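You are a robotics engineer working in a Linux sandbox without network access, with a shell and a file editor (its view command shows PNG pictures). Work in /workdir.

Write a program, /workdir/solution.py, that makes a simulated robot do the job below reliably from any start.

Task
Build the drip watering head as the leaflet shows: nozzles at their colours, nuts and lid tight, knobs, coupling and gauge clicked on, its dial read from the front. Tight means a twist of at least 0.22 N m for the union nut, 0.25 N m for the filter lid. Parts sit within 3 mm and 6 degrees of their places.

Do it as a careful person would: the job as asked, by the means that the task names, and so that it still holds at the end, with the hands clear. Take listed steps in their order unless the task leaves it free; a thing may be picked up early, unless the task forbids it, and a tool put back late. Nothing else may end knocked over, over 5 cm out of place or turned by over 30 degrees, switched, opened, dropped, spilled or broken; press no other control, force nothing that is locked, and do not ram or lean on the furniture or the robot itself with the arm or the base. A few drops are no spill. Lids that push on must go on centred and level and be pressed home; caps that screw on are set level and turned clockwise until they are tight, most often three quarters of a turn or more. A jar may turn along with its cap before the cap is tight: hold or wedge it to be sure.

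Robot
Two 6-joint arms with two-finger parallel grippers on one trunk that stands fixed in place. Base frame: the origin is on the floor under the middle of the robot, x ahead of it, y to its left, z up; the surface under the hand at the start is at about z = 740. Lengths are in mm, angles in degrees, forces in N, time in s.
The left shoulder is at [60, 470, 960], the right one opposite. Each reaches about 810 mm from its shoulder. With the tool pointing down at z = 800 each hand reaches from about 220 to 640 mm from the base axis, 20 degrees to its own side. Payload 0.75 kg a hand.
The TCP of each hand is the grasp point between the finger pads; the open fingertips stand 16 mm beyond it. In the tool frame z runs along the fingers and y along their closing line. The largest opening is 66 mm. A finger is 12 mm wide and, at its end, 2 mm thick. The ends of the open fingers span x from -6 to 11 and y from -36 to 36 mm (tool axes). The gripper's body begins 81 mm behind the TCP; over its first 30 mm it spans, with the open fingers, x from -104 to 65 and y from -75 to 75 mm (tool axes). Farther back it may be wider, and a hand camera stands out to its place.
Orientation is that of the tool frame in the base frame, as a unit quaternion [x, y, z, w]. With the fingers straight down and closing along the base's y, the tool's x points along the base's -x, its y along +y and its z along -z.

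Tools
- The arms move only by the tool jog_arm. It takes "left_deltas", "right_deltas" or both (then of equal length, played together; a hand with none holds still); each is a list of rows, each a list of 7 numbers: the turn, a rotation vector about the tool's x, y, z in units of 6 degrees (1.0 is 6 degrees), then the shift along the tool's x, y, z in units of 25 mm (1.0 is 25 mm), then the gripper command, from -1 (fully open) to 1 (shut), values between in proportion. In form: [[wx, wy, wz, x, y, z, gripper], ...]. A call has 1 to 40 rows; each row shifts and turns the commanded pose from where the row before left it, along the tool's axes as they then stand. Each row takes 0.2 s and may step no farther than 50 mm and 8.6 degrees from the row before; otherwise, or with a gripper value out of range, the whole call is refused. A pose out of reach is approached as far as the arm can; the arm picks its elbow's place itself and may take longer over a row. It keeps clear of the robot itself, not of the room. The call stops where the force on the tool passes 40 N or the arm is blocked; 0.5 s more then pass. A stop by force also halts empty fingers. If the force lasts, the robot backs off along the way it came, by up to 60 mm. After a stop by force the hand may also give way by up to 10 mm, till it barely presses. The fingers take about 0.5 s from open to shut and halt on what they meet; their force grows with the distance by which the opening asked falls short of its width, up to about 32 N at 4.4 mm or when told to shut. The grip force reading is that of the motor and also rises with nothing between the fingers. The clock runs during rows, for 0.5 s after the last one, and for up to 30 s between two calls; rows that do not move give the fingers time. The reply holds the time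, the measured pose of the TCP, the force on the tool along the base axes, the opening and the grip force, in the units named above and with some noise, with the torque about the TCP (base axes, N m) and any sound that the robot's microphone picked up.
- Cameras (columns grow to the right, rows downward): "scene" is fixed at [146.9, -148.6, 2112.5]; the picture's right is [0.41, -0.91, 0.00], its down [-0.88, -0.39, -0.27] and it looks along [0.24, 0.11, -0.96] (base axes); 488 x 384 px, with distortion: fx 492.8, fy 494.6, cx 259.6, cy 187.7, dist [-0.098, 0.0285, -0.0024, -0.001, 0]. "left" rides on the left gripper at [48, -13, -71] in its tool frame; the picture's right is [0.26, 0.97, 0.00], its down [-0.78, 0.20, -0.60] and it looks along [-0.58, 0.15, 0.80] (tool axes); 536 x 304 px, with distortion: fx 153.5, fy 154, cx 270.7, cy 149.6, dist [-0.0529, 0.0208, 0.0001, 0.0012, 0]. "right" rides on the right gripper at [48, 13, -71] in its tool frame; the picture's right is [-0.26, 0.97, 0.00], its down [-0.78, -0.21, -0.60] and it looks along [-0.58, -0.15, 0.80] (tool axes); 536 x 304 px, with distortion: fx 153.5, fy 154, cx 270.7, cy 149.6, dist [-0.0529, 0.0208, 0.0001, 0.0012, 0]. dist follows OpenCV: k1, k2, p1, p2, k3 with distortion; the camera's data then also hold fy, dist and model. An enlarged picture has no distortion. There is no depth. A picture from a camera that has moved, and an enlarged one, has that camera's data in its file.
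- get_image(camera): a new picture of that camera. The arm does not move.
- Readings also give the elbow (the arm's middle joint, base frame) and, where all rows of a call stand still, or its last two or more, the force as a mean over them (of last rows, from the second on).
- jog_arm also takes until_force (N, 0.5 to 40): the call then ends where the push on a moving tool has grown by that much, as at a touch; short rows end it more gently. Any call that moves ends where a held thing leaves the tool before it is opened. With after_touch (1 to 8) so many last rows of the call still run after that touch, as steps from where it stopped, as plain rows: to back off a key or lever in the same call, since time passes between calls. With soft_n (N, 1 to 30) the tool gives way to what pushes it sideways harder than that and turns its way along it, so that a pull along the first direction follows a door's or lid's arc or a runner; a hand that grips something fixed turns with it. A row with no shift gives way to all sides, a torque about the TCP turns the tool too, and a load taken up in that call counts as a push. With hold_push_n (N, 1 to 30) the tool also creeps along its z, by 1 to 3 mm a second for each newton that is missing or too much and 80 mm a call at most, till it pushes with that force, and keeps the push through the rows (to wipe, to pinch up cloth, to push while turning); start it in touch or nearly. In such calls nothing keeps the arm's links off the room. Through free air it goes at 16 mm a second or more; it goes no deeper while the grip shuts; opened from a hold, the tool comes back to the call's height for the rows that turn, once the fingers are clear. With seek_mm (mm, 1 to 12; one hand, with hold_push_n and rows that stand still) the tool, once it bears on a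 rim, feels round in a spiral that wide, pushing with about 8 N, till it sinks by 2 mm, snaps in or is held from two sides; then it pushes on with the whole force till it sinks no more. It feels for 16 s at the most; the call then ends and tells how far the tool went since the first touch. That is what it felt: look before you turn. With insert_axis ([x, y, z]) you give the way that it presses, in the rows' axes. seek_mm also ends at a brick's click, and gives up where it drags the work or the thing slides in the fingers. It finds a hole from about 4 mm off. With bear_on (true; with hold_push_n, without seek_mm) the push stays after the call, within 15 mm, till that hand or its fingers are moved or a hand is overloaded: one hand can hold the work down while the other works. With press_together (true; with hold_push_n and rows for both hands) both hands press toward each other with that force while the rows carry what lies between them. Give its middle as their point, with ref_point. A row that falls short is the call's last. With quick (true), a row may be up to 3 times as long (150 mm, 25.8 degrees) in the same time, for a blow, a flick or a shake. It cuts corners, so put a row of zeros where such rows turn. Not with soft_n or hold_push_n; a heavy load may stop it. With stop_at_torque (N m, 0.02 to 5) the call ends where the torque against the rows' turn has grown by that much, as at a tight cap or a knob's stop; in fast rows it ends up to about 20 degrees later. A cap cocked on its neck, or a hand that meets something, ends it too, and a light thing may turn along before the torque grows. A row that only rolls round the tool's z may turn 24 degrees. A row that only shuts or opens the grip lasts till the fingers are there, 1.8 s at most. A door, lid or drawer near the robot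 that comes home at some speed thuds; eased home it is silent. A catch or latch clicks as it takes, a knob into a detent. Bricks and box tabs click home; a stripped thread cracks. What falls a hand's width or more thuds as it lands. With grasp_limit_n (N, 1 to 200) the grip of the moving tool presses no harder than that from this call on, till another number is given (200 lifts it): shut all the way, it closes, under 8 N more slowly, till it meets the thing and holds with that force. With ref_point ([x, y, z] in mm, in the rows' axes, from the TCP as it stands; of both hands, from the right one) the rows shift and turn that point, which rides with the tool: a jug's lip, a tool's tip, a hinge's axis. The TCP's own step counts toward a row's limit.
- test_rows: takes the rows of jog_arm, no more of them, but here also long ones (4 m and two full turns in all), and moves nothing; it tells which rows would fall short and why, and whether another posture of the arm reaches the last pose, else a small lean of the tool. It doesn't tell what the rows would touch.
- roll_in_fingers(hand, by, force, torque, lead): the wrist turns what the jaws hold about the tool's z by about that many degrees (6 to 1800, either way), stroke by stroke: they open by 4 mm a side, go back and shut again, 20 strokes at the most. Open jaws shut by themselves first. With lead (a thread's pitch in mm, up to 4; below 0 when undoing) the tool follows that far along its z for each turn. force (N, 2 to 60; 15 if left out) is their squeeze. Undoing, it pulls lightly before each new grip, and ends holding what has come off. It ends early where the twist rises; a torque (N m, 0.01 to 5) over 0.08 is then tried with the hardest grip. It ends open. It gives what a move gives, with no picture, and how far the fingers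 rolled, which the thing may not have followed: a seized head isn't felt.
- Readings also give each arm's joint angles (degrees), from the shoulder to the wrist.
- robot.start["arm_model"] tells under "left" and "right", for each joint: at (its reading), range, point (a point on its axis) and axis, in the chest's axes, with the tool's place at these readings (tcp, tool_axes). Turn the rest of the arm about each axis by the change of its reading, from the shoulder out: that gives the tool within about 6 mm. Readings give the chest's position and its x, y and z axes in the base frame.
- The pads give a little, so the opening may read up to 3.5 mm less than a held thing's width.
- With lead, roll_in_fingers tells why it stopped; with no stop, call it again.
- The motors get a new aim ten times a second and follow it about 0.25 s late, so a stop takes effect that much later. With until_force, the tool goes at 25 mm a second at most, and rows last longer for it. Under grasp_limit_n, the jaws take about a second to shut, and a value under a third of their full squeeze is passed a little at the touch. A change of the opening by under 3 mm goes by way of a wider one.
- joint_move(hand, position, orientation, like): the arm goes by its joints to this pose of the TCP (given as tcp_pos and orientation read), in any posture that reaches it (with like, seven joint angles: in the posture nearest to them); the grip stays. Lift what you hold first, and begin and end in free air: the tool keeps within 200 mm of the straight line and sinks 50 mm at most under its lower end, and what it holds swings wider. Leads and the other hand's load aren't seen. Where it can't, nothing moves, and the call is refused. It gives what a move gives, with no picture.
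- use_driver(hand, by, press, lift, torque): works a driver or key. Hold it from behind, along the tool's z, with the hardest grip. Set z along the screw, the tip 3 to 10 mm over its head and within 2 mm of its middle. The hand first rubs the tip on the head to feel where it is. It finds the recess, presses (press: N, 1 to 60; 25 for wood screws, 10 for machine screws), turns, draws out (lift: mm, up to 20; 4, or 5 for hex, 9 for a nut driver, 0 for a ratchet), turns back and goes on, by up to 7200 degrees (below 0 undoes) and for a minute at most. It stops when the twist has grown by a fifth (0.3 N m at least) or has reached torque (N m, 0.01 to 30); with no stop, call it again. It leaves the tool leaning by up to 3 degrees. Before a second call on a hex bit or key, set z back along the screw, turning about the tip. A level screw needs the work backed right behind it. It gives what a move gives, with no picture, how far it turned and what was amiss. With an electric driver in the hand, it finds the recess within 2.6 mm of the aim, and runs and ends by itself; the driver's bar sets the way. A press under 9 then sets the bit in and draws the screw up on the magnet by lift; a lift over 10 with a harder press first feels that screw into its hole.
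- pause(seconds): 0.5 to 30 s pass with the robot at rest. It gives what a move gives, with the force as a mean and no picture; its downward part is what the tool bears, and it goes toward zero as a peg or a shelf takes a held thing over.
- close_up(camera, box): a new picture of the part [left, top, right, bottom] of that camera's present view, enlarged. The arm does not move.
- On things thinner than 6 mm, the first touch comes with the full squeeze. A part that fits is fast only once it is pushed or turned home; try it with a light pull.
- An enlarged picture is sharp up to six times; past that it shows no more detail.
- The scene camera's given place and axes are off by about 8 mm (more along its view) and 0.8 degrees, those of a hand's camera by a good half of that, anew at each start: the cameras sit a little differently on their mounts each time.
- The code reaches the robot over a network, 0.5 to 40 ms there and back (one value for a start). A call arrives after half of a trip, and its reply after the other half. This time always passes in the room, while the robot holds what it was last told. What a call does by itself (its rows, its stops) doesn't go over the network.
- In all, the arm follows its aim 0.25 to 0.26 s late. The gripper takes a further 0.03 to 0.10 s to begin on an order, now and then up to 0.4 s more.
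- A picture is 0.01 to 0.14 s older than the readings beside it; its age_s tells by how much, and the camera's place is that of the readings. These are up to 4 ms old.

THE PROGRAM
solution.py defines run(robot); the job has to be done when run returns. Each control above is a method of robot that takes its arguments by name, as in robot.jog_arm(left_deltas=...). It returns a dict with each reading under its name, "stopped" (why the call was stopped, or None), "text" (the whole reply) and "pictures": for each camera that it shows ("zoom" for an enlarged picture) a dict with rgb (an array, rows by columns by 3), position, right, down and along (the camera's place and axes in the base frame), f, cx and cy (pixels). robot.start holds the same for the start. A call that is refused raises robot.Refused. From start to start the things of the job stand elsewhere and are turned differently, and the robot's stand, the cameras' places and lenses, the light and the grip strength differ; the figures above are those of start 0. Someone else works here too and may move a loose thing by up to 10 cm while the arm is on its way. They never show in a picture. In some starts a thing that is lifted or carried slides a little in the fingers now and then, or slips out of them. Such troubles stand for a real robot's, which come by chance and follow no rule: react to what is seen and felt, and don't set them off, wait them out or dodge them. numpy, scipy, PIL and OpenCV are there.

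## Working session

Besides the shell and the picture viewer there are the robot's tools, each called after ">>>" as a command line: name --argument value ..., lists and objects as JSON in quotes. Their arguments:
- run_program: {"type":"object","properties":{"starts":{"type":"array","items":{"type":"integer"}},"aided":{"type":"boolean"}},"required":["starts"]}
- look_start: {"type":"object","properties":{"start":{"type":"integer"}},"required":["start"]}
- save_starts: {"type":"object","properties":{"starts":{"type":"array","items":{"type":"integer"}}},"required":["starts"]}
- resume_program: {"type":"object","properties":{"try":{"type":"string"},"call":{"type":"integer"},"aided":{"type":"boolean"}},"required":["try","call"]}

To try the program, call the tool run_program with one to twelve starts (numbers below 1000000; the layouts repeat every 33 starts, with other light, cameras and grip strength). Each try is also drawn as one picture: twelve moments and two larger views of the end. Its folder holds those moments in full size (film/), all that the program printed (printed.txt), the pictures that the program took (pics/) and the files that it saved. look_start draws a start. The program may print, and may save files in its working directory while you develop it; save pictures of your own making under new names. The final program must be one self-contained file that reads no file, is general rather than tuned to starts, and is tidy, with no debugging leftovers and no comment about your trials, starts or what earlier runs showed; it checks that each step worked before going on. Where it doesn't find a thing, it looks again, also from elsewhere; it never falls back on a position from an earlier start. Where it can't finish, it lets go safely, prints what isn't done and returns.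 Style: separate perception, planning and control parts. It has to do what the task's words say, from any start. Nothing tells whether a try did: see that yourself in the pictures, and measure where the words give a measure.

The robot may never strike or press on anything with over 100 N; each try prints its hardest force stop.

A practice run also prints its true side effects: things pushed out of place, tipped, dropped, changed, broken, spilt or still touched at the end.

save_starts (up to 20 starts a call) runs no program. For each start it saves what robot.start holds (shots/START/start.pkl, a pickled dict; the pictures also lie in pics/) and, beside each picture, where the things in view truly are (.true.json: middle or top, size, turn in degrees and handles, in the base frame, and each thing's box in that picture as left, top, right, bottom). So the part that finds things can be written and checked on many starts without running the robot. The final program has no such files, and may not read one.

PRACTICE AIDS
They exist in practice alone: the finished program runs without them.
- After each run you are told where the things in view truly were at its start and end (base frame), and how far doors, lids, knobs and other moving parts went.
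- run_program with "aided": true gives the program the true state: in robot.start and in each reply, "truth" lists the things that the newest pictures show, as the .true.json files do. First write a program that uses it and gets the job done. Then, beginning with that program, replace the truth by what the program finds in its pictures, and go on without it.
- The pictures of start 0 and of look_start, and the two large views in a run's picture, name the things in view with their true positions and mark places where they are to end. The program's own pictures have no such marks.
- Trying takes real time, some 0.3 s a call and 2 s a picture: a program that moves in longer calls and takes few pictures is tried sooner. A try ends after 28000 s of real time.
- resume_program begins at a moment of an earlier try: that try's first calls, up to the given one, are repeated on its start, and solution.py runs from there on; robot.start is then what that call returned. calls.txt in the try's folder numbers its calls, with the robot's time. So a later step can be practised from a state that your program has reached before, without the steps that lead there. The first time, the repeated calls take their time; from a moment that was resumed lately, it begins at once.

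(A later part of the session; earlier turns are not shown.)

```bash
cd /workdir && cat src/40_calibration* src/50_planning*
```

```text
# ======================================================================================
# Perception: where the hands, their cameras and the plate truly are
# ======================================================================================

def picture_pose(picture):
    axes = np.column_stack([picture["right"], picture["down"], picture["along"]])
    return pose(picture["position"], Rotation.from_matrix(axes).as_matrix())


def read_pose(reply, hand):
    return pose(reply[hand + "_tcp_pos"], Rotation.from_quat(reply[hand + "_orientation"]).as_matrix())


@dataclass(eq=False)
class Mark:
    """A thing that stands still at a known height while it is looked at."""
    x: float
    y: float
    z: float
    yaw: float = 0.0

    @property
    def pose(self):
        return flat_pose(self.x, self.y, self.z, self.yaw)


class Calibration:
    """Learns from sightings of marks how far each arm lies from its readings.

    For each arm it keeps the joints' zero errors, their give under the arm's weight, and a turn of
    the camera about the fingertips.
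    """

    SPREAD = np.array([2.0, 2.0, 2.0, 4.0, 2.5, 4.0] + [0.02, 0.15, 0.5, 0.7, 0.7, 0.02] + [0.35] * 3)
    NOISE = np.array([0.35] * 3 + [0.1] * 3)

    def __init__(self, start):
        chest = np.array(start["chest position"])
        self.arms = {h: Kinematics(start["arm_model"][h], chest) for h in HANDS}
        self.mounts = {h: inverse(read_pose(start, h)) @ picture_pose(start["pictures"][h]) for h in HANDS}
        self.errors = {h: np.zeros(len(self.SPREAD)) for h in HANDS}
        self.sightings = {h: [] for h in HANDS}

    def joint_errors(self, hand, angles):
        return self.errors[hand][:6] + self.errors[hand][6:12] * self.arms[hand].weight_torques(angles)

    def mount(self, hand):
        return moved(pose(FINGERTIP), np.r_[0, 0, 0, self.errors[hand][12:]]) @ pose(-FINGERTIP) @ self.mounts[hand]

    def add_sighting(self, hand, angles, mark, seen):
        """Takes in a mark's pose as the camera saw it. The first sightings and the latest ones are kept."""
        sightings = self.sightings[hand]
        sightings.append((angles, self.arms[hand].weight_torques(angles), mark, seen))
        if len(sightings) > 24:
            del sightings[10]
        for _ in range(4):
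            if self.refine() < 0.2:
                break
        self.arms[hand].errors = self.joint_errors(hand, angles)

    def refine(self):
        """One step of robust least squares over all sightings; gives the step's size."""
        n = len(self.SPREAD)
        marks = list(dict.fromkeys(sighting[2] for hand in HANDS for sighting in self.sightings[hand]))
        stiffness = np.r_[np.tile(self.SPREAD ** -2, 2), np.full(3 * len(marks), 1e-4)]
        normal = np.diag(stiffness)
        pull = -stiffness * np.r_[self.errors["left"], self.errors["right"], np.zeros(3 * len(marks))]
        for side, hand in enumerate(HANDS):
            errors, mount = self.errors[hand], self.mount(hand)
            for angles, torques, mark, seen in self.sightings[hand]:
                tool, joints = self.arms[hand].jacobian(angles + errors[:6] + errors[6:12] * torques, FINGERTIP)
                miss = twist_between(tool @ pose(FINGERTIP), mark.pose @ inverse(mount @ seen) @ pose(FINGERTIP)) / self.NOISE
                jacobian, first = np.zeros((6, len(stiffness))), n * side
                jacobian[:, first:first + 12] = np.c_[joints, joints * torques]
                jacobian[3:, first + 12:first + n] = tool[:3, :3]
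                first = 2 * n + 3 * marks.index(mark)
                jacobian[:2, first:first + 2] = -np.eye(2)
                jacobian[:, first + 2] = -np.r_[np.radians(np.cross(UP, carry(tool, FINGERTIP) - mark.pose[:3, 3])), UP]
                jacobian /= self.NOISE[:, None]
                trust = max(0.02, 1 / (1 + miss @ miss / 25))
                normal += trust * jacobian.T @ jacobian
                pull += trust * jacobian.T @ miss
        step = np.linalg.solve(normal, pull)
        for side, hand in enumerate(HANDS):
            self.errors[hand] += step[side * n:side * n + n]
        for mark, (x, y, yaw) in zip(marks, step[2 * n:].reshape(-1, 3)):
            mark.x, mark.y, mark.yaw = mark.x + x, mark.y + y, mark.yaw + yaw
        return np.abs(step[:2 * n]).max()


def find_mount(picture, mount, gap):
    """Where the camera sits on the hand, from its picture of the open fingertips."""
    shape, tips = finger_shape(gap), pose(turn=tool_turn(0))
    shape.lines = [(a - FINGERTIP, b - FINGERTIP) for a, b in shape.lines]
    view, fits = View(picture, tips @ pose(-FINGERTIP) @ mount), []
    for depth in (-7, 0, 7):
        start, _ = slide(view, shape, shifted(tips, depth * unit(view.eye)), 16, 0.8)
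        fits.append(fit_edges(view, shape, start, [8, 8, 8, 0.4, 0.4, 0.4], 1.5, prior=tips, worth=40))
    best = max(fits, key=lambda fit: fit.score)
    return pose(FINGERTIP) @ inverse(best.pose) @ view.camera, best.score


# ======================================================================================
# Planning
# ======================================================================================

@dataclass
class Bench:
    """What is known of the things on the table."""
    plate: Mark = None
    loose: list = field(default_factory=list)       # parts that lie about
    seated: list = field(default_factory=list)      # seats that have their parts
    boards: list = field(default_factory=list)      # the near and far corners of boxes that hold the boards
    last_seen: dict = field(default_factory=dict)   # where a part of each kind went missing
    back: float = 700.0                             # from here on the leaflet may lean

    def mounted(self):
        return [Part(seat.kind, self.plate.pose @ seat.at(seat.home)) for seat in self.seated]

    def solids(self, without=None):
        """The cylinders that the parts fill."""
        return np.vstack([NO_SOLIDS] + [part.solids for part in self.loose + self.mounted() if part is not without])

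    def outline_boards(self):
        for kit in KITS:
            hulls = [part.hull[:, :2] for part in self.loose if part.kind in kit and part.score > 0.6]
            if hulls:
                low, high = np.vstack(hulls).min(0) - (40, 55), np.vstack(hulls).max(0) + (40, 55)
                outward = np.array([0, 300 * np.sign(low[1] + high[1])])
                self.boards.append((np.minimum(low, low + outward), np.maximum(high, high + outward)))
        self.back = max([carry(self.plate.pose, PLATE_CORNERS)[:, 0].max() + 30] + [high[0] for _, high in self.boards])

    def board_overlap(self, points):
        """How deep level points reach into the boxes of the boards."""
        return max([-1e3] + [np.minimum(points - low, high - points).min(-1).max() for low, high in self.boards])


class Room:
    """How high things stand over each spot of the table, for things grown sideways by several margins."""

    CELL, COLUMNS, ROWS = 2.0, 550, 800

    def __init__(self, bench, without=None):
        solids = bench.solids(without)
        if bench.plate:
            solids = np.vstack([solids, PLATE.solids(bench.plate.pose)])
        lean = length(unit(solids[:, 3:6] - solids[:, :3])[:, :2])
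        tops = solids[:, [2, 5]].max(1) + lean * solids[:, 6]
        self.heights = {}
        for margin in (2, 7, 16):
            leaflet = 2 * (np.arange(self.COLUMNS) * self.CELL + margin - bench.back).clip(min=0)
            heights = self.heights[margin] = np.tile(np.float32(TABLE + leaflet), (self.ROWS, 1))
            for low, high in bench.boards if margin > 2 else ():
                cv2.rectangle(heights, *self.cells([low, high]).tolist(), BOARD, -1)
            if bench.plate:
                slab = carry(bench.plate.pose, PLATE_CORNERS + margin * np.sign(PLATE_CORNERS))
                cv2.fillConvexPoly(heights, self.cells(slab), TABLE + PLATE_SIZE[2])
            for k in tops.argsort():
                width = round(2 * (solids[k, 6] + margin) / self.CELL)
                cv2.line(heights, *self.cells([solids[k, :3], solids[k, 3:6]]).tolist(), tops[k], width)

    def cells(self, points):
        cells = np.asarray(points)[:, :2] / self.CELL + (0.5, self.ROWS / 2 + 0.5)
        return cells.clip(0, (self.COLUMNS - 1, self.ROWS - 1)).astype(np.int32)

    def clearance(self, points, margin):
        """How far the points stay above all things."""
        columns, rows = self.cells(points).T
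        return (points[:, 2] - self.heights[margin][rows, columns]).min()

    def cost(self, chain, tool, gap):
        """How awkward a pose of a hand is: infinite where it is out of reach or touches something."""
        span = chain.span(tool)
        if tool[2, 2] > -0.55 or span > chain.REACH - 8:
            return np.inf
        fingers, hand = carry(tool, finger_skin(gap)), carry(tool, HAND_SKIN)
        if self.clearance(fingers, 2) < 0 or self.clearance(hand, 7) < 4:
            return np.inf
        crowding = max(0, -self.clearance(fingers, 7) - 8) + max(0, 20 - self.clearance(hand, 16))
        return reach_cost(chain, tool) + 0.12 * crowding

    def way(self, chain, start, goal, skin):
        """Postures that lift a hand, take it across over all things and lower it into the goal."""
        for level in np.arange(min(start[2, 3], goal[2, 3]), TABLE + 260, 15) if goal[2, 3] < TABLE + 260 else [0]:
            ends = [drawn_in(chain, shifted(tool, UP * max(0, level - tool[2, 3]))) for tool in (start, goal)]
            across = np.vstack([carry(chain.forward(angles), skin) for angles in np.linspace(*ends, 16)])
            if across[:, 2].min() > BOARD + 60 and self.clearance(across, 16) > 18:
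                break
        steep = [drawn_in(chain, shifted(tool, UP * np.clip(level - tool[2, 3], 0, 20))) for tool in (start, goal)]
        return [steep[0], *ends, steep[1], drawn_in(chain, goal)]


def reach_cost(chain, tool):
    angles, span = chain.backward(tool), chain.span(tool)
    if angles is None:
        return np.inf
    lean = angle_between(tool[:3, 2], -UP)
    return ((max(0, span - 555) / 15) ** 2 + (max(0, 300 - span) / 40) ** 2 + (lean / 22) ** 2
            + (angles[3] / 45) ** 2 + (angles[5] / 140) ** 2 + (max(0, abs(angles[5]) - 150) / 6) ** 2)


def drawn_in(chain, tool):
    """The posture for a pose, or for the nearest one toward the shoulder that is within reach."""
    inward = unit((chain.shoulder - tool[:3, 3]) * (1, 1, 0))
    for way, tilt in itertools.product(range(0, 120, 6), (0, 4, -4)):
        angles = chain.backward(moved(tool, np.r_[way * inward, tilt * np.cross(UP, inward)]))
        if angles is not None:
            return angles
    raise Trouble(f"no posture near {tool[:3, 3].round()}")


def parking(chain):
    side = np.sign(chain.shoulder[1])
    return pose((300, 400 * side, TABLE + 240), tool_turn(-15 * side))


def viewpoint(chain, mount, target, distance, pitch=0, turn=0):
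    """A pose in which the hand's camera sees a target from a distance, clear of the fingers."""
    sight = unit(np.r_[-0.18 * unit(mount[:2, 3]), 1])
    for less, lean in itertools.product((1, 0.8, 0.6), range(pitch, 56, 5)):
        axes = tool_turn(heading(target - chain.shoulder) + turn, lean)
        tool = pose(target - axes @ (mount[:3, 3] + less * distance * sight), axes)
        if tool[2, 3] > TABLE + 140 and chain.span(tool) < chain.REACH - 8 and chain.backward(tool) is not None:
            return tool
    raise Trouble(f"no view of {np.round(target)}")


# --- Taking a part from one place to another ------------------------------------------

YAWS = np.arange(0, 360, 15)


@dataclass
class Transfer:
    cost: float = np.inf
    hand: str = None
    hold: np.ndarray = None     # the part's pose in the tool's frame
    twist: np.ndarray = None    # how the part's frame is turned first to suit the hand
    target: np.ndarray = None   # the pose into which it is put


def cheapest(transfers):
    return min(transfers, key=lambda transfer: transfer.cost, default=Transfer())


def opening(kind):
    return 9 if kind is GASKET else min(66, kind.grip_width + 18)


def holds(kind, pitches):
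    """Poses that a part may have in the hand. The gasket is taken by its wall."""
    for pitch, side in itertools.product(pitches, (-1, 1) if kind is GASKET else (0,)):
        axes = tool_turn(0, pitch)
        yield inverse(pose((0, side * (GASKET_WALL + 0.8), kind.grip_height + 3) - axes @ PAD, axes))


def twists(part):
    """The turns of a part's frame that leave it as it looks, and after which level jaws can close on it."""
    if abs(part.pose[2, 2]) > 0.7:
        return [flat_pose(0, 0, 0, yaw) for yaw in YAWS]
    level = flat_pose(0, 0, 0, heading(part.pose[2]))
    ends = [level] + [level @ pose(2 * part.kind.middle, rot((0, 180, 0)))] * part.kind.reversible
    return [end @ flat_pose(0, 0, 0, yaw) for end in ends for yaw in (0, 180)]


class Planner:
    """Chooses the hand, the grip and the places for each move."""

    EASY = 12.0         # a transfer that costs less needs no stop on the way
    STOP = 6.0          # the cost of a stop on the way

    def __init__(self, bench, chains):
        self.bench, self.chains = bench, chains

    def transfer(self, room, part, targets, pitches, matched=False):
        """The easiest way to bring a part into one of the target poses; if matched, into the one of its own turn."""
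        turns, gap, best = twists(part), opening(part.kind), Transfer()
        for (hand, chain), hold in itertools.product(self.chains.items(), holds(part.kind, pitches)):
            tools = [part.pose @ turn @ inverse(hold) for turn in turns]
            lowness = 0.5 * (max(tool[2, 3] for tool in tools) - np.array(tools)[:, 2, 3]) * (part.kind is GASKET)
            take = [room.cost(chain, tool, gap) for tool in tools] + lowness
            if take.min() < best.cost:
                put = np.array([room.cost(chain, target @ inverse(hold), gap - 8) for target in targets])
                i, k = [(take + put).argmin()] * 2 if matched else (take.argmin(), put.argmin())
                best = cheapest([best, Transfer(take[i] + put[k], hand, hold, turns[i], targets[k])])
        return best

    def to_seat(self, part, seat, room=None):
        if not part.upright:
            return Transfer()
        targets = [self.bench.plate.pose @ seat.at(seat.rest + 4, yaw - part.dial) for yaw in YAWS]
        pitches = range(0, int(part.kind.steepest) + 1, 5)
        return self.transfer(room or Room(self.bench, part), part, targets, pitches, matched=part.kind is GAUGE)

    def free_spots(self, room, part, keep_out):
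        """Places on the bare table, far enough from all things, the handiest first."""
        spots, around = [], np.vstack([circle(part.kind.radius + r, TABLE + 1, 24) for r in (-8, 10, 28)])
        for spot in lattice((255, 575, 9), (-440, 440, 23), (0, 0, 1)):
            outside = keep_out is None or cv2.pointPolygonTest(keep_out, tuple(spot[:2]), True) < -70
            if outside and room.clearance(around + spot, 7) > 0:
                spots.append(spot)
        chosen = []
        reaches = np.array([[length((spot - chain.shoulder)[:2]) for chain in self.chains.values()] for spot in spots])
        for unease in (abs(reaches[:, 0] - 400), abs(reaches[:, 1] - 400), reaches.max(1) / 2) if spots else ():
            unease = unease + 0.15 * length(np.array(spots)[:, :2] - part.centre[:2])
            chosen += [k for k in unease.argsort()[:2] if k not in chosen]
        return [spots[k] for k in chosen]

    def to_table(self, part, seat=None, keep_out=None):
        """The easiest way to set a part on the table, upright if that can be done, and then handy for its seat."""
        room, kind = Room(self.bench, part), part.kind
        pitches = range(0, 46, 5) if part.upright else range(-180, 180, 5)
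        spots = self.free_spots(room, part, keep_out)
        for lean in (0,) if part.upright else (0, 90):
            transfers = []
            for x, y, _ in spots:
                targets = [kind.resting(x, y, TABLE, rot(UP * yaw) @ rot((0, way * lean, 0)))
                           for yaw in YAWS for way in ((1, -1) if lean else (1,))]
                transfer = self.transfer(room, part, targets, pitches)
                if transfer.cost < np.inf and seat and not lean:
                    staged = Part(kind, transfer.target, dial=part.dial - heading(transfer.twist[:, 0]))
                    transfer.cost += min(self.to_seat(staged, seat, room).cost, 40)
                transfers.append(transfer)
            if cheapest(transfers).cost < np.inf:
                break
        return cheapest(transfers)

    def next_move(self, part, seat):
        """A transfer that brings a part nearer to its seat, and whether it ends there."""
        direct = self.to_seat(part, seat)
        if direct.cost > self.EASY:
            staged = self.to_table(part, seat)
            if staged.cost + self.STOP < direct.cost:
                return staged, False
        if direct.cost == np.inf:
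            raise Trouble(f"no way to take the {part.kind.name} at {part.centre.round()}")
        return direct, True

    def with_hold(self, hand, load, targets):
        """The easiest of the target poses for a part that is in the hand already."""
        room, chain = Room(self.bench), self.chains[hand]
        best = cheapest(Transfer(room.cost(chain, target @ inverse(load.pose), load.kind.grip_width + 8), target=target)
                        for target in targets)
        return best.target if best.cost < np.inf else None

    def screwing(self, seat):
        """The hand that turns a nut or a lid."""
        place = carry(self.bench.plate.pose, (seat.x, seat.y, 0))
        return min(self.chains, key=lambda hand: length(place - self.chains[hand].shoulder))

    # --- Bringing the plate within reach ----------------------------------------------

    def plate_cost(self, plate, seats):
        """How awkward the work that is left would be with the plate in a pose."""
        corners = carry(plate, PLATE_CORNERS)[:, :2]
        border = np.linspace(corners, np.roll(corners, 1, 0), 12).reshape(-1, 2)
        cost = 0.4 * max(0, TABLE_FRONT + 8 - corners[:, 0].min()) + 0.3 * max(0, self.bench.board_overlap(border))
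        for seat in seats:
            place = carry(plate, (seat.x, seat.y, 0))
            reaches = {hand: length((place - chain.shoulder)[:2]) for hand, chain in self.chains.items()}
            sides = [np.sign(part.centre[1]) for part in self.bench.loose if part.kind is seat.kind]
            pitch = max(0, reaches["left" if sum(sides) > 0 else "right"] - 560) / 3.4
            cost += min((pitch / 22) ** 2 + 0.5 * max(0, pitch - seat.kind.steepest), 5)
            if seat.fastening == "screw":
                cost += (max(0, min(reaches.values()) - 555) / 10) ** 2
        return cost

    def plate_goal(self, seats):
        """The shift that brings the plate where it is best worked on, or None if it stands well enough."""
        plate = self.bench.plate.pose
        shifts = lattice((270, 450, 19), (-120, 120, 25), (TABLE, TABLE, 1)) - plate[:3, 3]
        costs = np.array([self.plate_cost(shifted(plate, shift), seats) for shift in shifts]) + 0.01 * length(shifts)
        turned = [carry(plate, (seat.x, seat.y, 0)) for seat in seats if seat.fastening == "screw"]
        reached = all(min(length((place - c.shoulder)[:2]) for c in self.chains.values()) < 579 for place in turned)
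        return None if reached and self.plate_cost(plate, seats) < costs.min() + 5 else shifts[costs.argmin()]

    def swept(self, shift):
        """The level outline of the plate's way."""
        corners = carry(self.bench.plate.pose, PLATE_CORNERS)
        return cv2.convexHull(np.vstack([corners, corners + shift, corners + shift * (1, 0, 0)])[:, :2].astype(np.float32))

    def next_stroke(self, shift):
        """The first part of a shift of the plate: it is drawn out between the boards before it goes sideways."""
        corners = carry(self.bench.plate.pose, PLATE_CORNERS)[:, :2]
        border = np.linspace(corners, np.roll(corners, 1, 0), 24).reshape(-1, 2)
        overlaps = [self.bench.board_overlap(border + share * shift[:2]) for share in np.linspace(0, 1, 12)]
        if max(overlaps) > max(overlaps[0], overlaps[-1], 0) + 4 and abs(shift[0]) > 15:
            shift = shift * (1, 0, 0)
        return shift / np.ceil(length(shift) / 150)

    def pulling_grips(self, shift):
        """For each hand a pose and an opening at one of the plate's posts, from which both can shift it."""
        room, plate, options = Room(self.bench), self.bench.plate.pose, {hand: [] for hand in HANDS}
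        for (hand, chain), (x, y, radius) in itertools.product(self.chains.items(), PLATE_POSTS):
            grips, gap = [], 2 * radius + 15
            for (z, shallow), pitch, turn in itertools.product(((26, 0), (33, 0.7), (41, 4)), (5, 15, 25, 35, 42),
                                                               range(-45, 46, 15)):
                post = carry(plate, (x, y, z))
                axes = tool_turn(heading(post - chain.shoulder) + turn, pitch)
                tool = pose(post - axes @ FINGERTIP, axes)
                cost = room.cost(chain, tool, gap)
                if cost < np.inf:
                    cost += 0.5 * reach_cost(chain, shifted(tool, shift)) + shallow - 0.7 * (pitch / 22) ** 2
                    grips.append((cost, tool, gap))
            options[hand] += sorted(grips, key=lambda grip: grip[0])[:12]
        pairs = [(a[0] + b[0] + 2 * self.pull_softness((a[1], b[1]), shift), a, b)
                 for a, b in itertools.product(*options.values()) if length((a[1] - b[1])[:3, 3]) > 100]
        for cost, *grips in sorted(pairs, key=lambda pair: pair[0]):
            left, right = (carry(tool, np.vstack([HAND_SKIN, finger_skin(gap)[::5]])) for _, tool, gap in grips)
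            if cost < np.inf and cdist(left, right).min() > 28:
                return {hand: grip[1:] for hand, grip in zip(HANDS, grips)}
        raise Trouble("the hands cannot both get hold of the plate")

    def pull_softness(self, tools, shift):
        """The mm per N by which two arms give when they pull the plate: each is stiff only toward its shoulder."""
        stiffness = np.zeros((3, 3))
        for tool, chain in zip(tools, self.chains.values()):
            lever, out = (carry(tool, FINGERTIP) - self.bench.plate.pose[:3, 3])[:2], unit((tool[:3, 3] - chain.shoulder)[:2])
            wrench = np.vstack([np.eye(2), (-lever[1], lever[0])])
            stiffness += wrench @ (np.eye(2) / 11 + np.outer(out, out) / 1.7) @ wrench.T
        pull = np.r_[unit(shift[:2]), 0]
        return pull @ np.linalg.solve(stiffness, pull)
```

```bash
cd /workdir && cat src/60_control* src/70_lookout*
```

```text
# ======================================================================================
# Control
# ======================================================================================

class Arm:
    """Moves one hand to true poses, allowing for the give and the friction of its joints."""

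    SCATTER = np.array([0.08, 0.15, 0.15, 0.12, 0.12, 0.15])    # degrees by which a small step may miss
    REVERSAL = np.array([0.4, 4.0, 1.5, 0.4, 0.4, 0.4])         # how much worse it is where it turns back
    STIFFNESS = np.array([0.75, 4.6, 4.0, 0.18, 0.65, 0.18])    # N m per degree

    def __init__(self, body, hand):
        self.body, self.hand, self.chain = body, hand, body.calibration.arms[hand]
        self.lens = body.robot.start["pictures"][hand]
        self.grip, self.load, self.load_gap = -1.0, None, 0.0      # the load is a part in the tool's frame
        self.read(body.robot.start)
        self.forget_command()

    def read(self, reply):
        """Takes the readings; the pose is told more finely than the joint angles, so both are used."""
        angles = np.array(reply[self.hand + "_joint angles"])[Kinematics.JOINTS]
        tool, jacobian = self.chain.jacobian(angles)
        noise = np.array([0.1] * 3 + [0.06] * 3)
        jacobian, miss = jacobian / noise[:, None], twist_between(tool, read_pose(reply, self.hand)) / noise
        self.angles = angles + np.linalg.solve(jacobian.T @ jacobian + np.eye(6) / 0.04 ** 2, jacobian.T @ miss)
        self.gap = reply[self.hand + "_finger_gap"]

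    def forget_command(self):
        self.command, self.lead, self.way = self.angles.copy(), np.zeros(6), np.zeros(6)

    @property
    def true_angles(self):
        return self.angles + self.body.calibration.joint_errors(self.hand, self.angles)

    @property
    def tool(self):
        return self.chain.forward(self.true_angles)

    @property
    def camera(self):
        return self.tool @ self.body.calibration.mount(self.hand)

    @property
    def held(self):
        return self.load.carried(self.tool)

    @property
    def holding(self):
        return self.load is not None and self.gap > max(self.load_gap - 6, 0.4 * self.load_gap)

    def trail(self, angles, way):
        """How far the joints stay behind their command when they have last moved that way."""
        load = self.chain.weight_torques(angles)[1]
        friction = np.array([0.13, 0.17 + 0.08 * load, 0.28, 0.11, 0.18, 0.1])
        return way * friction + (0, 0.55 - 0.13 * load, 0, 0, 0, 0)

    def rows_to(self, command):
        """One row, or as many as it takes, to a command for the joints."""
        step = inverse(self.chain.forward(self.command)) @ self.chain.forward(command)
        turn = rotvec(step[:3, :3])
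        if length(turn) > 8.4 or length(step[:3, 3]) > 49:
            return self.rows_to((self.command + command) / 2) + self.rows_to(command)
        self.command = command
        return [[*(turn / 6), *(step[:3, 3] / 25), self.grip]]

    def still(self, count):
        return [[0.0] * 6 + [self.grip]] * count

    def rows_through(self, postures, give=0):
        """Rows that take the joints through true angles."""
        rows, last = [], self.angles
        for true in postures:
            angles = true - self.body.calibration.joint_errors(self.hand, true)
            self.way = np.where(abs(angles - last) > 0.01, np.sign(angles - last), self.way)
            rows += self.rows_to(angles + self.lead + self.trail(angles, self.way) + give)
            last = angles
        return rows

    def posture(self, goal):
        angles = self.chain.backward(goal)
        if angles is None:
            raise Trouble(f"the {self.hand} hand cannot reach {goal[:3, 3].round()}")
        return angles

    def way_through(self, corners, pace):
        """Postures through the given ones, about `pace` mm apart, with a soft start and end."""
        corners = np.array([self.true_angles, *corners])
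        tools = [self.chain.forward(angles) for angles in corners]
        steps = [max(length(twist_between(a, b)[:3]) / pace, 1e-6) for a, b in zip(tools, tools[1:])]
        marks = np.r_[0, np.cumsum(np.maximum(steps, np.abs(np.diff(corners, axis=0)).max(1) / 7))]
        count = int(marks[-1]) + 1 + 2 * (marks[-1] > 0.3)
        speeds = np.minimum(np.minimum(np.arange(count) + 1.5, count - np.arange(count) - 0.3), 3)
        if speeds.max() * marks[-1] > 1.15 * speeds.sum():
            speeds = np.insert(speeds, count // 2, speeds.max())
        stops = np.cumsum(speeds) / speeds.sum() * marks[-1]
        return np.column_stack([np.interp(stops, marks, joint) for joint in corners.T])

    def straight(self, goals):
        """Postures on straight lines through the goals."""
        corners, postures = [self.tool, *goals], []
        for a, b in zip(corners, corners[1:]):
            twist = twist_between(a, b)
            count = int(max(length(twist[:3]) / 15, length(twist[3:]) / 5)) + 1
            postures += [self.posture(moved(a, twist * k / count)) for k in range(1, count + 1)]
        return postures

    def relax(self):
        """Rows that take the strain off the shoulder and the elbow, which would otherwise creep on."""
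        way = self.way * (1, 0, 0, 1, 1, 1)
        command = self.command + self.trail(self.angles, way) - self.trail(self.angles, self.way)
        self.way = way
        return self.still(1) + self.rows_to(command)

    def learn_lead(self, share):
        """Beyond its trail, a joint that has just moved shows the lead that it needs."""
        self.lead += share * (self.command - self.angles - self.trail(self.angles, self.way) - self.lead)

    def move(self, *goals, pace=30.0, rest=True):
        self.body.move({self: self.straight(goals)}, pace, rest)

    def nudge(self, goal, point, slack):
        """One small step of those joints that help to bring a point of the tool to its place in the goal.

        `slack` is the twist by which it may miss. Returns False where no step is worth making.
        """
        tool, jacobian = self.chain.jacobian(self.true_angles, point)
        jacobian = jacobian / np.array(slack)[:, None]
        miss = twist_between(tool @ pose(point), goal @ pose(point)) / slack
        risk = ((jacobian * self.SCATTER) ** 2).sum(0)
        best, step = miss @ miss - 1, None
        for use in itertools.product((0, 1), repeat=6):
            part = jacobian * use
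            trial = np.linalg.solve(part.T @ part + np.eye(6) * 1e-3, part.T @ miss)
            cost = length(miss - part @ trial) ** 2 + risk @ (use * np.where(trial * self.way > 0, 0.3, self.REVERSAL))
            if cost < best:
                best, step = cost, trial
        if step is None:
            return False
        way = np.where(step != 0, np.sign(step), self.way)
        command = self.command + step + self.trail(self.angles, way) - self.trail(self.angles, self.way)
        self.way = way
        rows = self.rows_to(command - 0.4 * step) + self.rows_to(command)
        self.body.play({self: rows + (self.relax() if step[1:3].any() else [])})
        self.learn_lead(0.4)
        return True

    def settle(self, goal, point=FINGERTIP, slack=(0.2, 0.2, 0.5, 0.5, 0.5, 1.0), tries=10):
        """Brings the tool to a pose near by; gives the twist that is left."""
        for _ in range(tries):
            if not self.nudge(goal, point, slack):
                break
        return twist_between(self.tool @ pose(point), goal @ pose(point))

    def creep(self, goal, push=0.0, point=FINGERTIP):
        """One slow move to a pose near by, where it may meet something; `push` is a further force downward."""
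        postures = self.way_through([self.posture(goal)], 4)
        return self.body.play({self: self.rows_through(postures, self.give_for(-push * UP, point))})

    def sink(self, goal, point=FINGERTIP):
        """Lowers the tool into a pose without passing it, and presses little if something is in the way."""
        aim = 2.5
        for _ in range(4):
            above = carry(self.tool, point)[2] - carry(goal, point)[2]
            if above < 0.5:
                break
            aim = aim if above > aim + 3 else max(min(0, aim - 0.7 * above), -1.5)
            self.creep(shifted(goal, UP * aim))

    def ease(self):
        """Rows that take all strain off the arm where it stands."""
        self.way = np.zeros(6)
        command = self.angles + self.lead + self.trail(self.angles, self.way)
        return self.rows_to((self.command + command) / 2) + self.rows_to(command)

    @property
    def rolled(self):
        """The last joint's angle, counted clockwise as seen from above."""
        return self.chain.sense * self.angles[5]

    @property
    def roll_lag(self):
        return self.chain.sense * self.command[5] - self.rolled

    def roll(self, by, step, **options):
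        """Turns the last joint on; tells whether it went all the way."""
        count = int(np.ceil(abs(by) / step))
        self.command = self.command + np.eye(6)[5] * self.chain.sense * by
        rows = [[0, 0, by / count / 6, 0, 0, 0, self.grip]] * count
        stopped = self.body.call("jog_arm", **{self.hand + "_deltas": rows}, **options)["stopped"]
        if stopped:
            self.forget_command()
        return not stopped

    def give_for(self, force, point):
        """By how much the joints must be commanded on to push with a force at a point of the tool."""
        _, jacobian = self.chain.jacobian(self.true_angles, point)
        return np.degrees(jacobian[:3]).T @ force / 1000 / self.STIFFNESS

    def open_to(self, gap, **options):
        self.grip = float(np.clip(1 - gap / 33, -1, 1))
        return self.body.play({self: self.still(1)}, **options)

    def picture(self, box):
        box = [int(round(side)) for side in box]
        return self.body.robot.close_up(camera=self.hand, box=box)["pictures"]["zoom"]

    def look(self, points, border=6):
        """An enlarged view of the hand's camera that takes in the points."""
        camera, lens = self.camera, self.lens
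        local = carry(inverse(camera), points)
        flat = (local[:, :2] / np.maximum(local[:, 2:], 1)).clip(-2, 2)
        r2, (k1, k2) = (flat ** 2).sum(1, keepdims=True).clip(max=4), lens["dist"][:2]
        pixels = flat * (1 + k1 * r2 + k2 * r2 ** 2) * lens["f"] + (lens["cx"], lens["cy"])
        size = np.array(lens["rgb"].shape[1::-1])
        low, high = (pixels.min(0) - border).clip(0, size), (pixels.max(0) + border).clip(0, size)
        half = size / 2 * np.clip(((high - low) / size).max(), 1 / 6, 1)
        middle = ((low + high) / 2).clip(half, size - half)
        return View(self.picture([*(middle - half), *(middle + half)]), camera, self.tool, self.gap)


class Body:
    """The robot: both arms and what is known of them."""

    def __init__(self, robot):
        self.robot, self.calibration = robot, Calibration(robot.start)
        self.arms = {hand: Arm(self, hand) for hand in HANDS}

    def call(self, name, **arguments):
        try:
            reply = getattr(self.robot, name)(**arguments)
        except self.robot.Refused as refusal:
            for arm in self.arms.values():
                arm.forget_command()
            raise Trouble(f"{name} was refused: {refusal}") from refusal
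        for arm in self.arms.values():
            arm.read(reply)
        return reply

    def play(self, rows, **options):
        """Plays rows for one arm or both; a stop is a trouble."""
        count = max(map(len, rows.values()))
        rows = {arm: some + arm.still(count - len(some)) for arm, some in rows.items()}
        for first in range(0, count, 40):
            deltas = {arm.hand + "_deltas": np.array(some[first:first + 40]).tolist() for arm, some in rows.items()}
            reply = self.call("jog_arm", **deltas, **options)
            if reply["stopped"]:
                for arm in rows:
                    arm.forget_command()
                raise Trouble(reply["stopped"])
        for arm in rows:
            if arm.load and not arm.holding:
                raise Trouble(f"the {arm.load.kind.name} slipped out of the hand")
        return reply

    def move(self, postures, pace=30.0, rest=True):
        """Moves one arm or both at once, each through its own postures."""
        self.play({arm: arm.rows_through(arm.way_through(some, pace)) + (arm.relax() if rest else [])
                   for arm, some in postures.items()})
        for arm in postures:
            arm.learn_lead(0.8)

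    def travel(self, goals, room):
        """Takes hands over all things into their poses; a hand with no goal goes out of the way first."""
        for arm in self.arms.values():
            if arm not in goals and length((arm.tool - parking(arm.chain))[:3, 3]) > 40:
                self.move({arm: self.way(arm, parking(arm.chain), room)})
        self.move({arm: self.way(arm, goal, room) for arm, goal in goals.items()},
                  pace=22 if any(arm.load for arm in goals) else 32)

    @staticmethod
    def way(arm, goal, room):
        skin = np.vstack([finger_skin(arm.gap)[::3], HAND_SKIN[::2]] + ([arm.load.hull] if arm.load else []))
        return room.way(arm.chain, arm.tool, goal, skin)

    def park(self, room):
        self.travel({arm: parking(arm.chain) for arm in self.arms.values()}, room)


# ======================================================================================
# Control: taking the cameras where they are needed
# ======================================================================================

def around(centre, radius, below, above):
    return np.vstack([circle(radius, z, 8) for z in (-below, above)]) + centre


class Lookout:
    """Keeps the bench and the calibration up to date."""

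    def __init__(self, body, bench):
        self.body, self.bench, self.calibration = body, bench, body.calibration
        self.votes = np.zeros((3, 3))

    def arm_for(self, point):
        return min(self.body.arms.values(), key=lambda arm: length(point - arm.chain.shoulder))

    def go_and_look(self, arm, target, distance, width, pitch=0, turn=0):
        """A view of the given half width of a target, from a distance."""
        goal = viewpoint(arm.chain, self.calibration.mount(arm.hand), target, distance, pitch, turn)
        self.body.travel({arm: goal}, Room(self.bench))
        return arm.look(target + np.outer((-width, width), arm.camera[:3, 0]), border=0)

    def obstacles(self, arm, without=None):
        return np.vstack([self.bench.solids(without)] + ([arm.held.solids] if arm.load else []))

    # --- The plate --------------------------------------------------------------------

    def take_plate(self, arm, view, fit, fresh):
        """Takes in a sighting of the plate; `fresh` if it may have moved since the last one."""
        if fresh:
            self.bench.plate = Mark(*fit.pose[:2, 3], TABLE, heading(fit.pose[:, 0]))
        seen = inverse(view.camera) @ fit.pose
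        self.calibration.add_sighting(arm.hand, arm.angles, self.bench.plate, seen, Calibration.PLATE_NOISE)
        return arm.camera @ seen

    def see_plate(self, arm, view, fresh=False):
        """The plate's pose as a close view shows it."""
        others = self.obstacles(arm)
        fit = fit_plate(view, self.bench.plate.pose, 2.5, others)
        if fit.score < 0.68:
            wider = [fit_plate(view, self.bench.plate.pose, reach, others) for reach in (5, 25)]
            fit = max([fit] + [fit_plate(view, trial.pose, 2.5, others) for trial in wider], key=lambda fit: fit.score)
        if fit.score < 0.55 or fit.points < 60:
            raise Trouble("the plate is not seen where it was")
        jump = length(carry(fit.pose, PLATE_CORNERS) - carry(self.bench.plate.pose, PLATE_CORNERS)).min()
        return self.take_plate(arm, view, fit, fresh or jump > 4)

    def locate_plate(self, arm=None):
        """Looks for the plate where it was, and then all over the table."""
        known = self.bench.plate
        targets = [(known.x, known.y)] if known else []
        targets += [(470, 20), (580, 20), (340, 20), (470, 180), (470, -150), (300, 180), (300, -150)]
        for turn, (x, y) in itertools.product((0, 30), targets):
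            target = np.array([x, y, TABLE + 25])
            looker = arm if arm and not turn else self.arm_for(target)
            view = self.go_and_look(looker, target, 440, 310, 10, turn)
            others = self.obstacles(looker)
            fits = [find_plate(view, others)] + ([fit_plate(view, known.pose, 40, others)] if known else [])
            fit = max(fits, key=lambda fit: fit.score)
            if fit.score > 0.72 and fit.points > 150:
                self.bench.plate = Mark(*fit.pose[:2, 3], TABLE, heading(fit.pose[:, 0]))
                return
        raise Trouble("the plate is not to be found")

    def sight_plate(self, arm, views):
        """Looks at the whole plate from several sides, which teaches the arm where it is; gives how many views were good."""
        good = 0
        for distance, pitch, turn in views:
            view = self.go_and_look(arm, self.bench.plate.pose[:3, 3] + 30 * UP, distance, 240, pitch, turn)
            fit = fit_plate(view, self.bench.plate.pose, 50, self.obstacles(arm))
            fit = fit_plate(view, fit.pose, 2.5, self.obstacles(arm))
            if fit.score > 0.72:
                self.votes += label_votes(view, fit.pose)
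                self.take_plate(arm, view, fit, fresh=False)
                good += 1
        return good

    def calibrate(self):
        """Finds each camera on its hand, and each arm's errors."""
        for arm in self.body.arms.values():
            picture = arm.picture([170, 80, 370, 200])
            self.calibration.mounts[arm.hand], _ = find_mount(picture, self.calibration.mounts[arm.hand], arm.gap)
        self.locate_plate()
        for arm in self.body.arms.values():
            if self.sight_plate(arm, [(380, 25, 0), (300, 20, -30), (280, 30, 25), (260, 12, 0)]) < 3:
                raise Trouble(f"the {arm.hand} camera does not show the plate well")

    def label_colours(self):
        orders = itertools.permutations(range(3))
        return [list(NOZZLES)[k] for k in max(orders, key=lambda order: self.votes[range(3), order].sum())]

    # --- The loose parts --------------------------------------------------------------

    def take_parts(self, view):
        """Takes in the parts that a view shows; of two in one place the better seen one stays."""
        bench = self.bench
        found = find_parts(view, KINDS, [carry(bench.plate.pose, PLATE_HULL)] + [part.hull for part in bench.mounted()])
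        old = [part for part in bench.loose
               if not view.shows(part.hull).all() or colour_share(view, part.kind, part.pose) > 0.1]
        bench.loose = []
        for part in sorted(old + found, key=lambda part: -part.score):
            apart = (length((part.centre - other.centre)[:2]) > max(0.8 * (part.kind.radius + other.kind.radius), 20)
                     for other in bench.loose)
            if all(apart) and part.centre[0] < bench.back + 60:
                bench.loose.append(part)

    def search(self, wanted, near):
        """Looks over the table, outward from a place, till the wanted kinds of parts are all known."""
        def missing():
            return Counter(wanted) - Counter(part.kind for part in self.bench.loose if part.score > 0.62)

        for part in self.bench.loose:
            part.score = min(part.score, 0.7)
        for pitch, turn in ((5, 0), (20, 35)):
            cells = lattice((220, 730, 18), (-570, 570, 39), (BOARD + 10, BOARD + 10, 1))
            cells = cells[np.argsort(length((cells - near)[:, :2]) + 400 * (cells[:, 1] * near[1] < -60 * abs(near[1])))]
            while len(cells) and missing():
                target = cells[(abs(cells - cells[0])[:, :2] < (130, 220)).all(1)].mean(0) / 2 + cells[0] / 2
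                arm = self.arm_for(target)
                view = self.go_and_look(arm, target, 360, 250, pitch, turn - 0.5 * heading(target - arm.chain.shoulder))
                self.take_parts(view)
                covered = np.all([view.shows(cells + offset) for offset in around(0, 42, 10, 30)], axis=0)
                cells = cells[~covered & (length(cells - cells[0]) > 40)]
        return not missing()

    def see_part(self, arm, part, reach):
        """Brings a part's pose up to date from where the hand stands; tells whether it was found."""
        view = arm.look(around(part.centre, part.kind.radius + reach, *[part.kind.height / 2] * 2))
        fit = fit_resting(view, part, reach, np.vstack([self.obstacles(arm, part), PLATE.solids(self.bench.plate.pose)]))
        if fit.score > 0.5:
            part.pose, part.score = fit.pose, max(part.score, fit.score)
            self.see_dial(view, part, part.pose)
        return fit.score > 0.5

    def see_held(self, arm, view=None):
        view = view or arm.look(around(arm.held.centre, arm.load.kind.radius + 6, *[arm.load.kind.height / 2 + 4] * 2))
        fit = fit_held(view, arm.load)
        if fit.score < 0.4:
            raise Trouble(f"the {arm.load.kind.name} is not seen between the fingers")
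        arm.load.pose = inverse(view.tool) @ fit.pose
        self.see_dial(view, arm.load, fit.pose)

    @staticmethod
    def see_dial(view, part, at):
        if part.kind is GAUGE and at[2, 2] > 0.7:
            dial, match = read_dial(view, at)
            part.dial = dial if match > 0.35 else part.dial

    def see_seated(self, arm, seat):
        """The pose, in the plate's frame, of the part on a seat, and how well it is seen."""
        kind, at = seat.kind, self.bench.plate.pose @ seat.at(seat.home)
        view = arm.look(around(carry(at, kind.middle), 50, 25, kind.height / 2 + 5))
        self.bench.loose.append(stand_in := Part(kind, at))
        try:
            plate = self.see_plate(arm, view)
        finally:
            self.bench.loose.remove(stand_in)
        view.camera = arm.camera
        fit = fit_edges(view, kind.shape, plate @ seat.at(seat.home), [2, 2, 5, 4, 4, 0.01], 3,
                        np.vstack([self.bench.solids()]), worth=30)
        return inverse(plate) @ fit.pose, fit.score, view, plate
```

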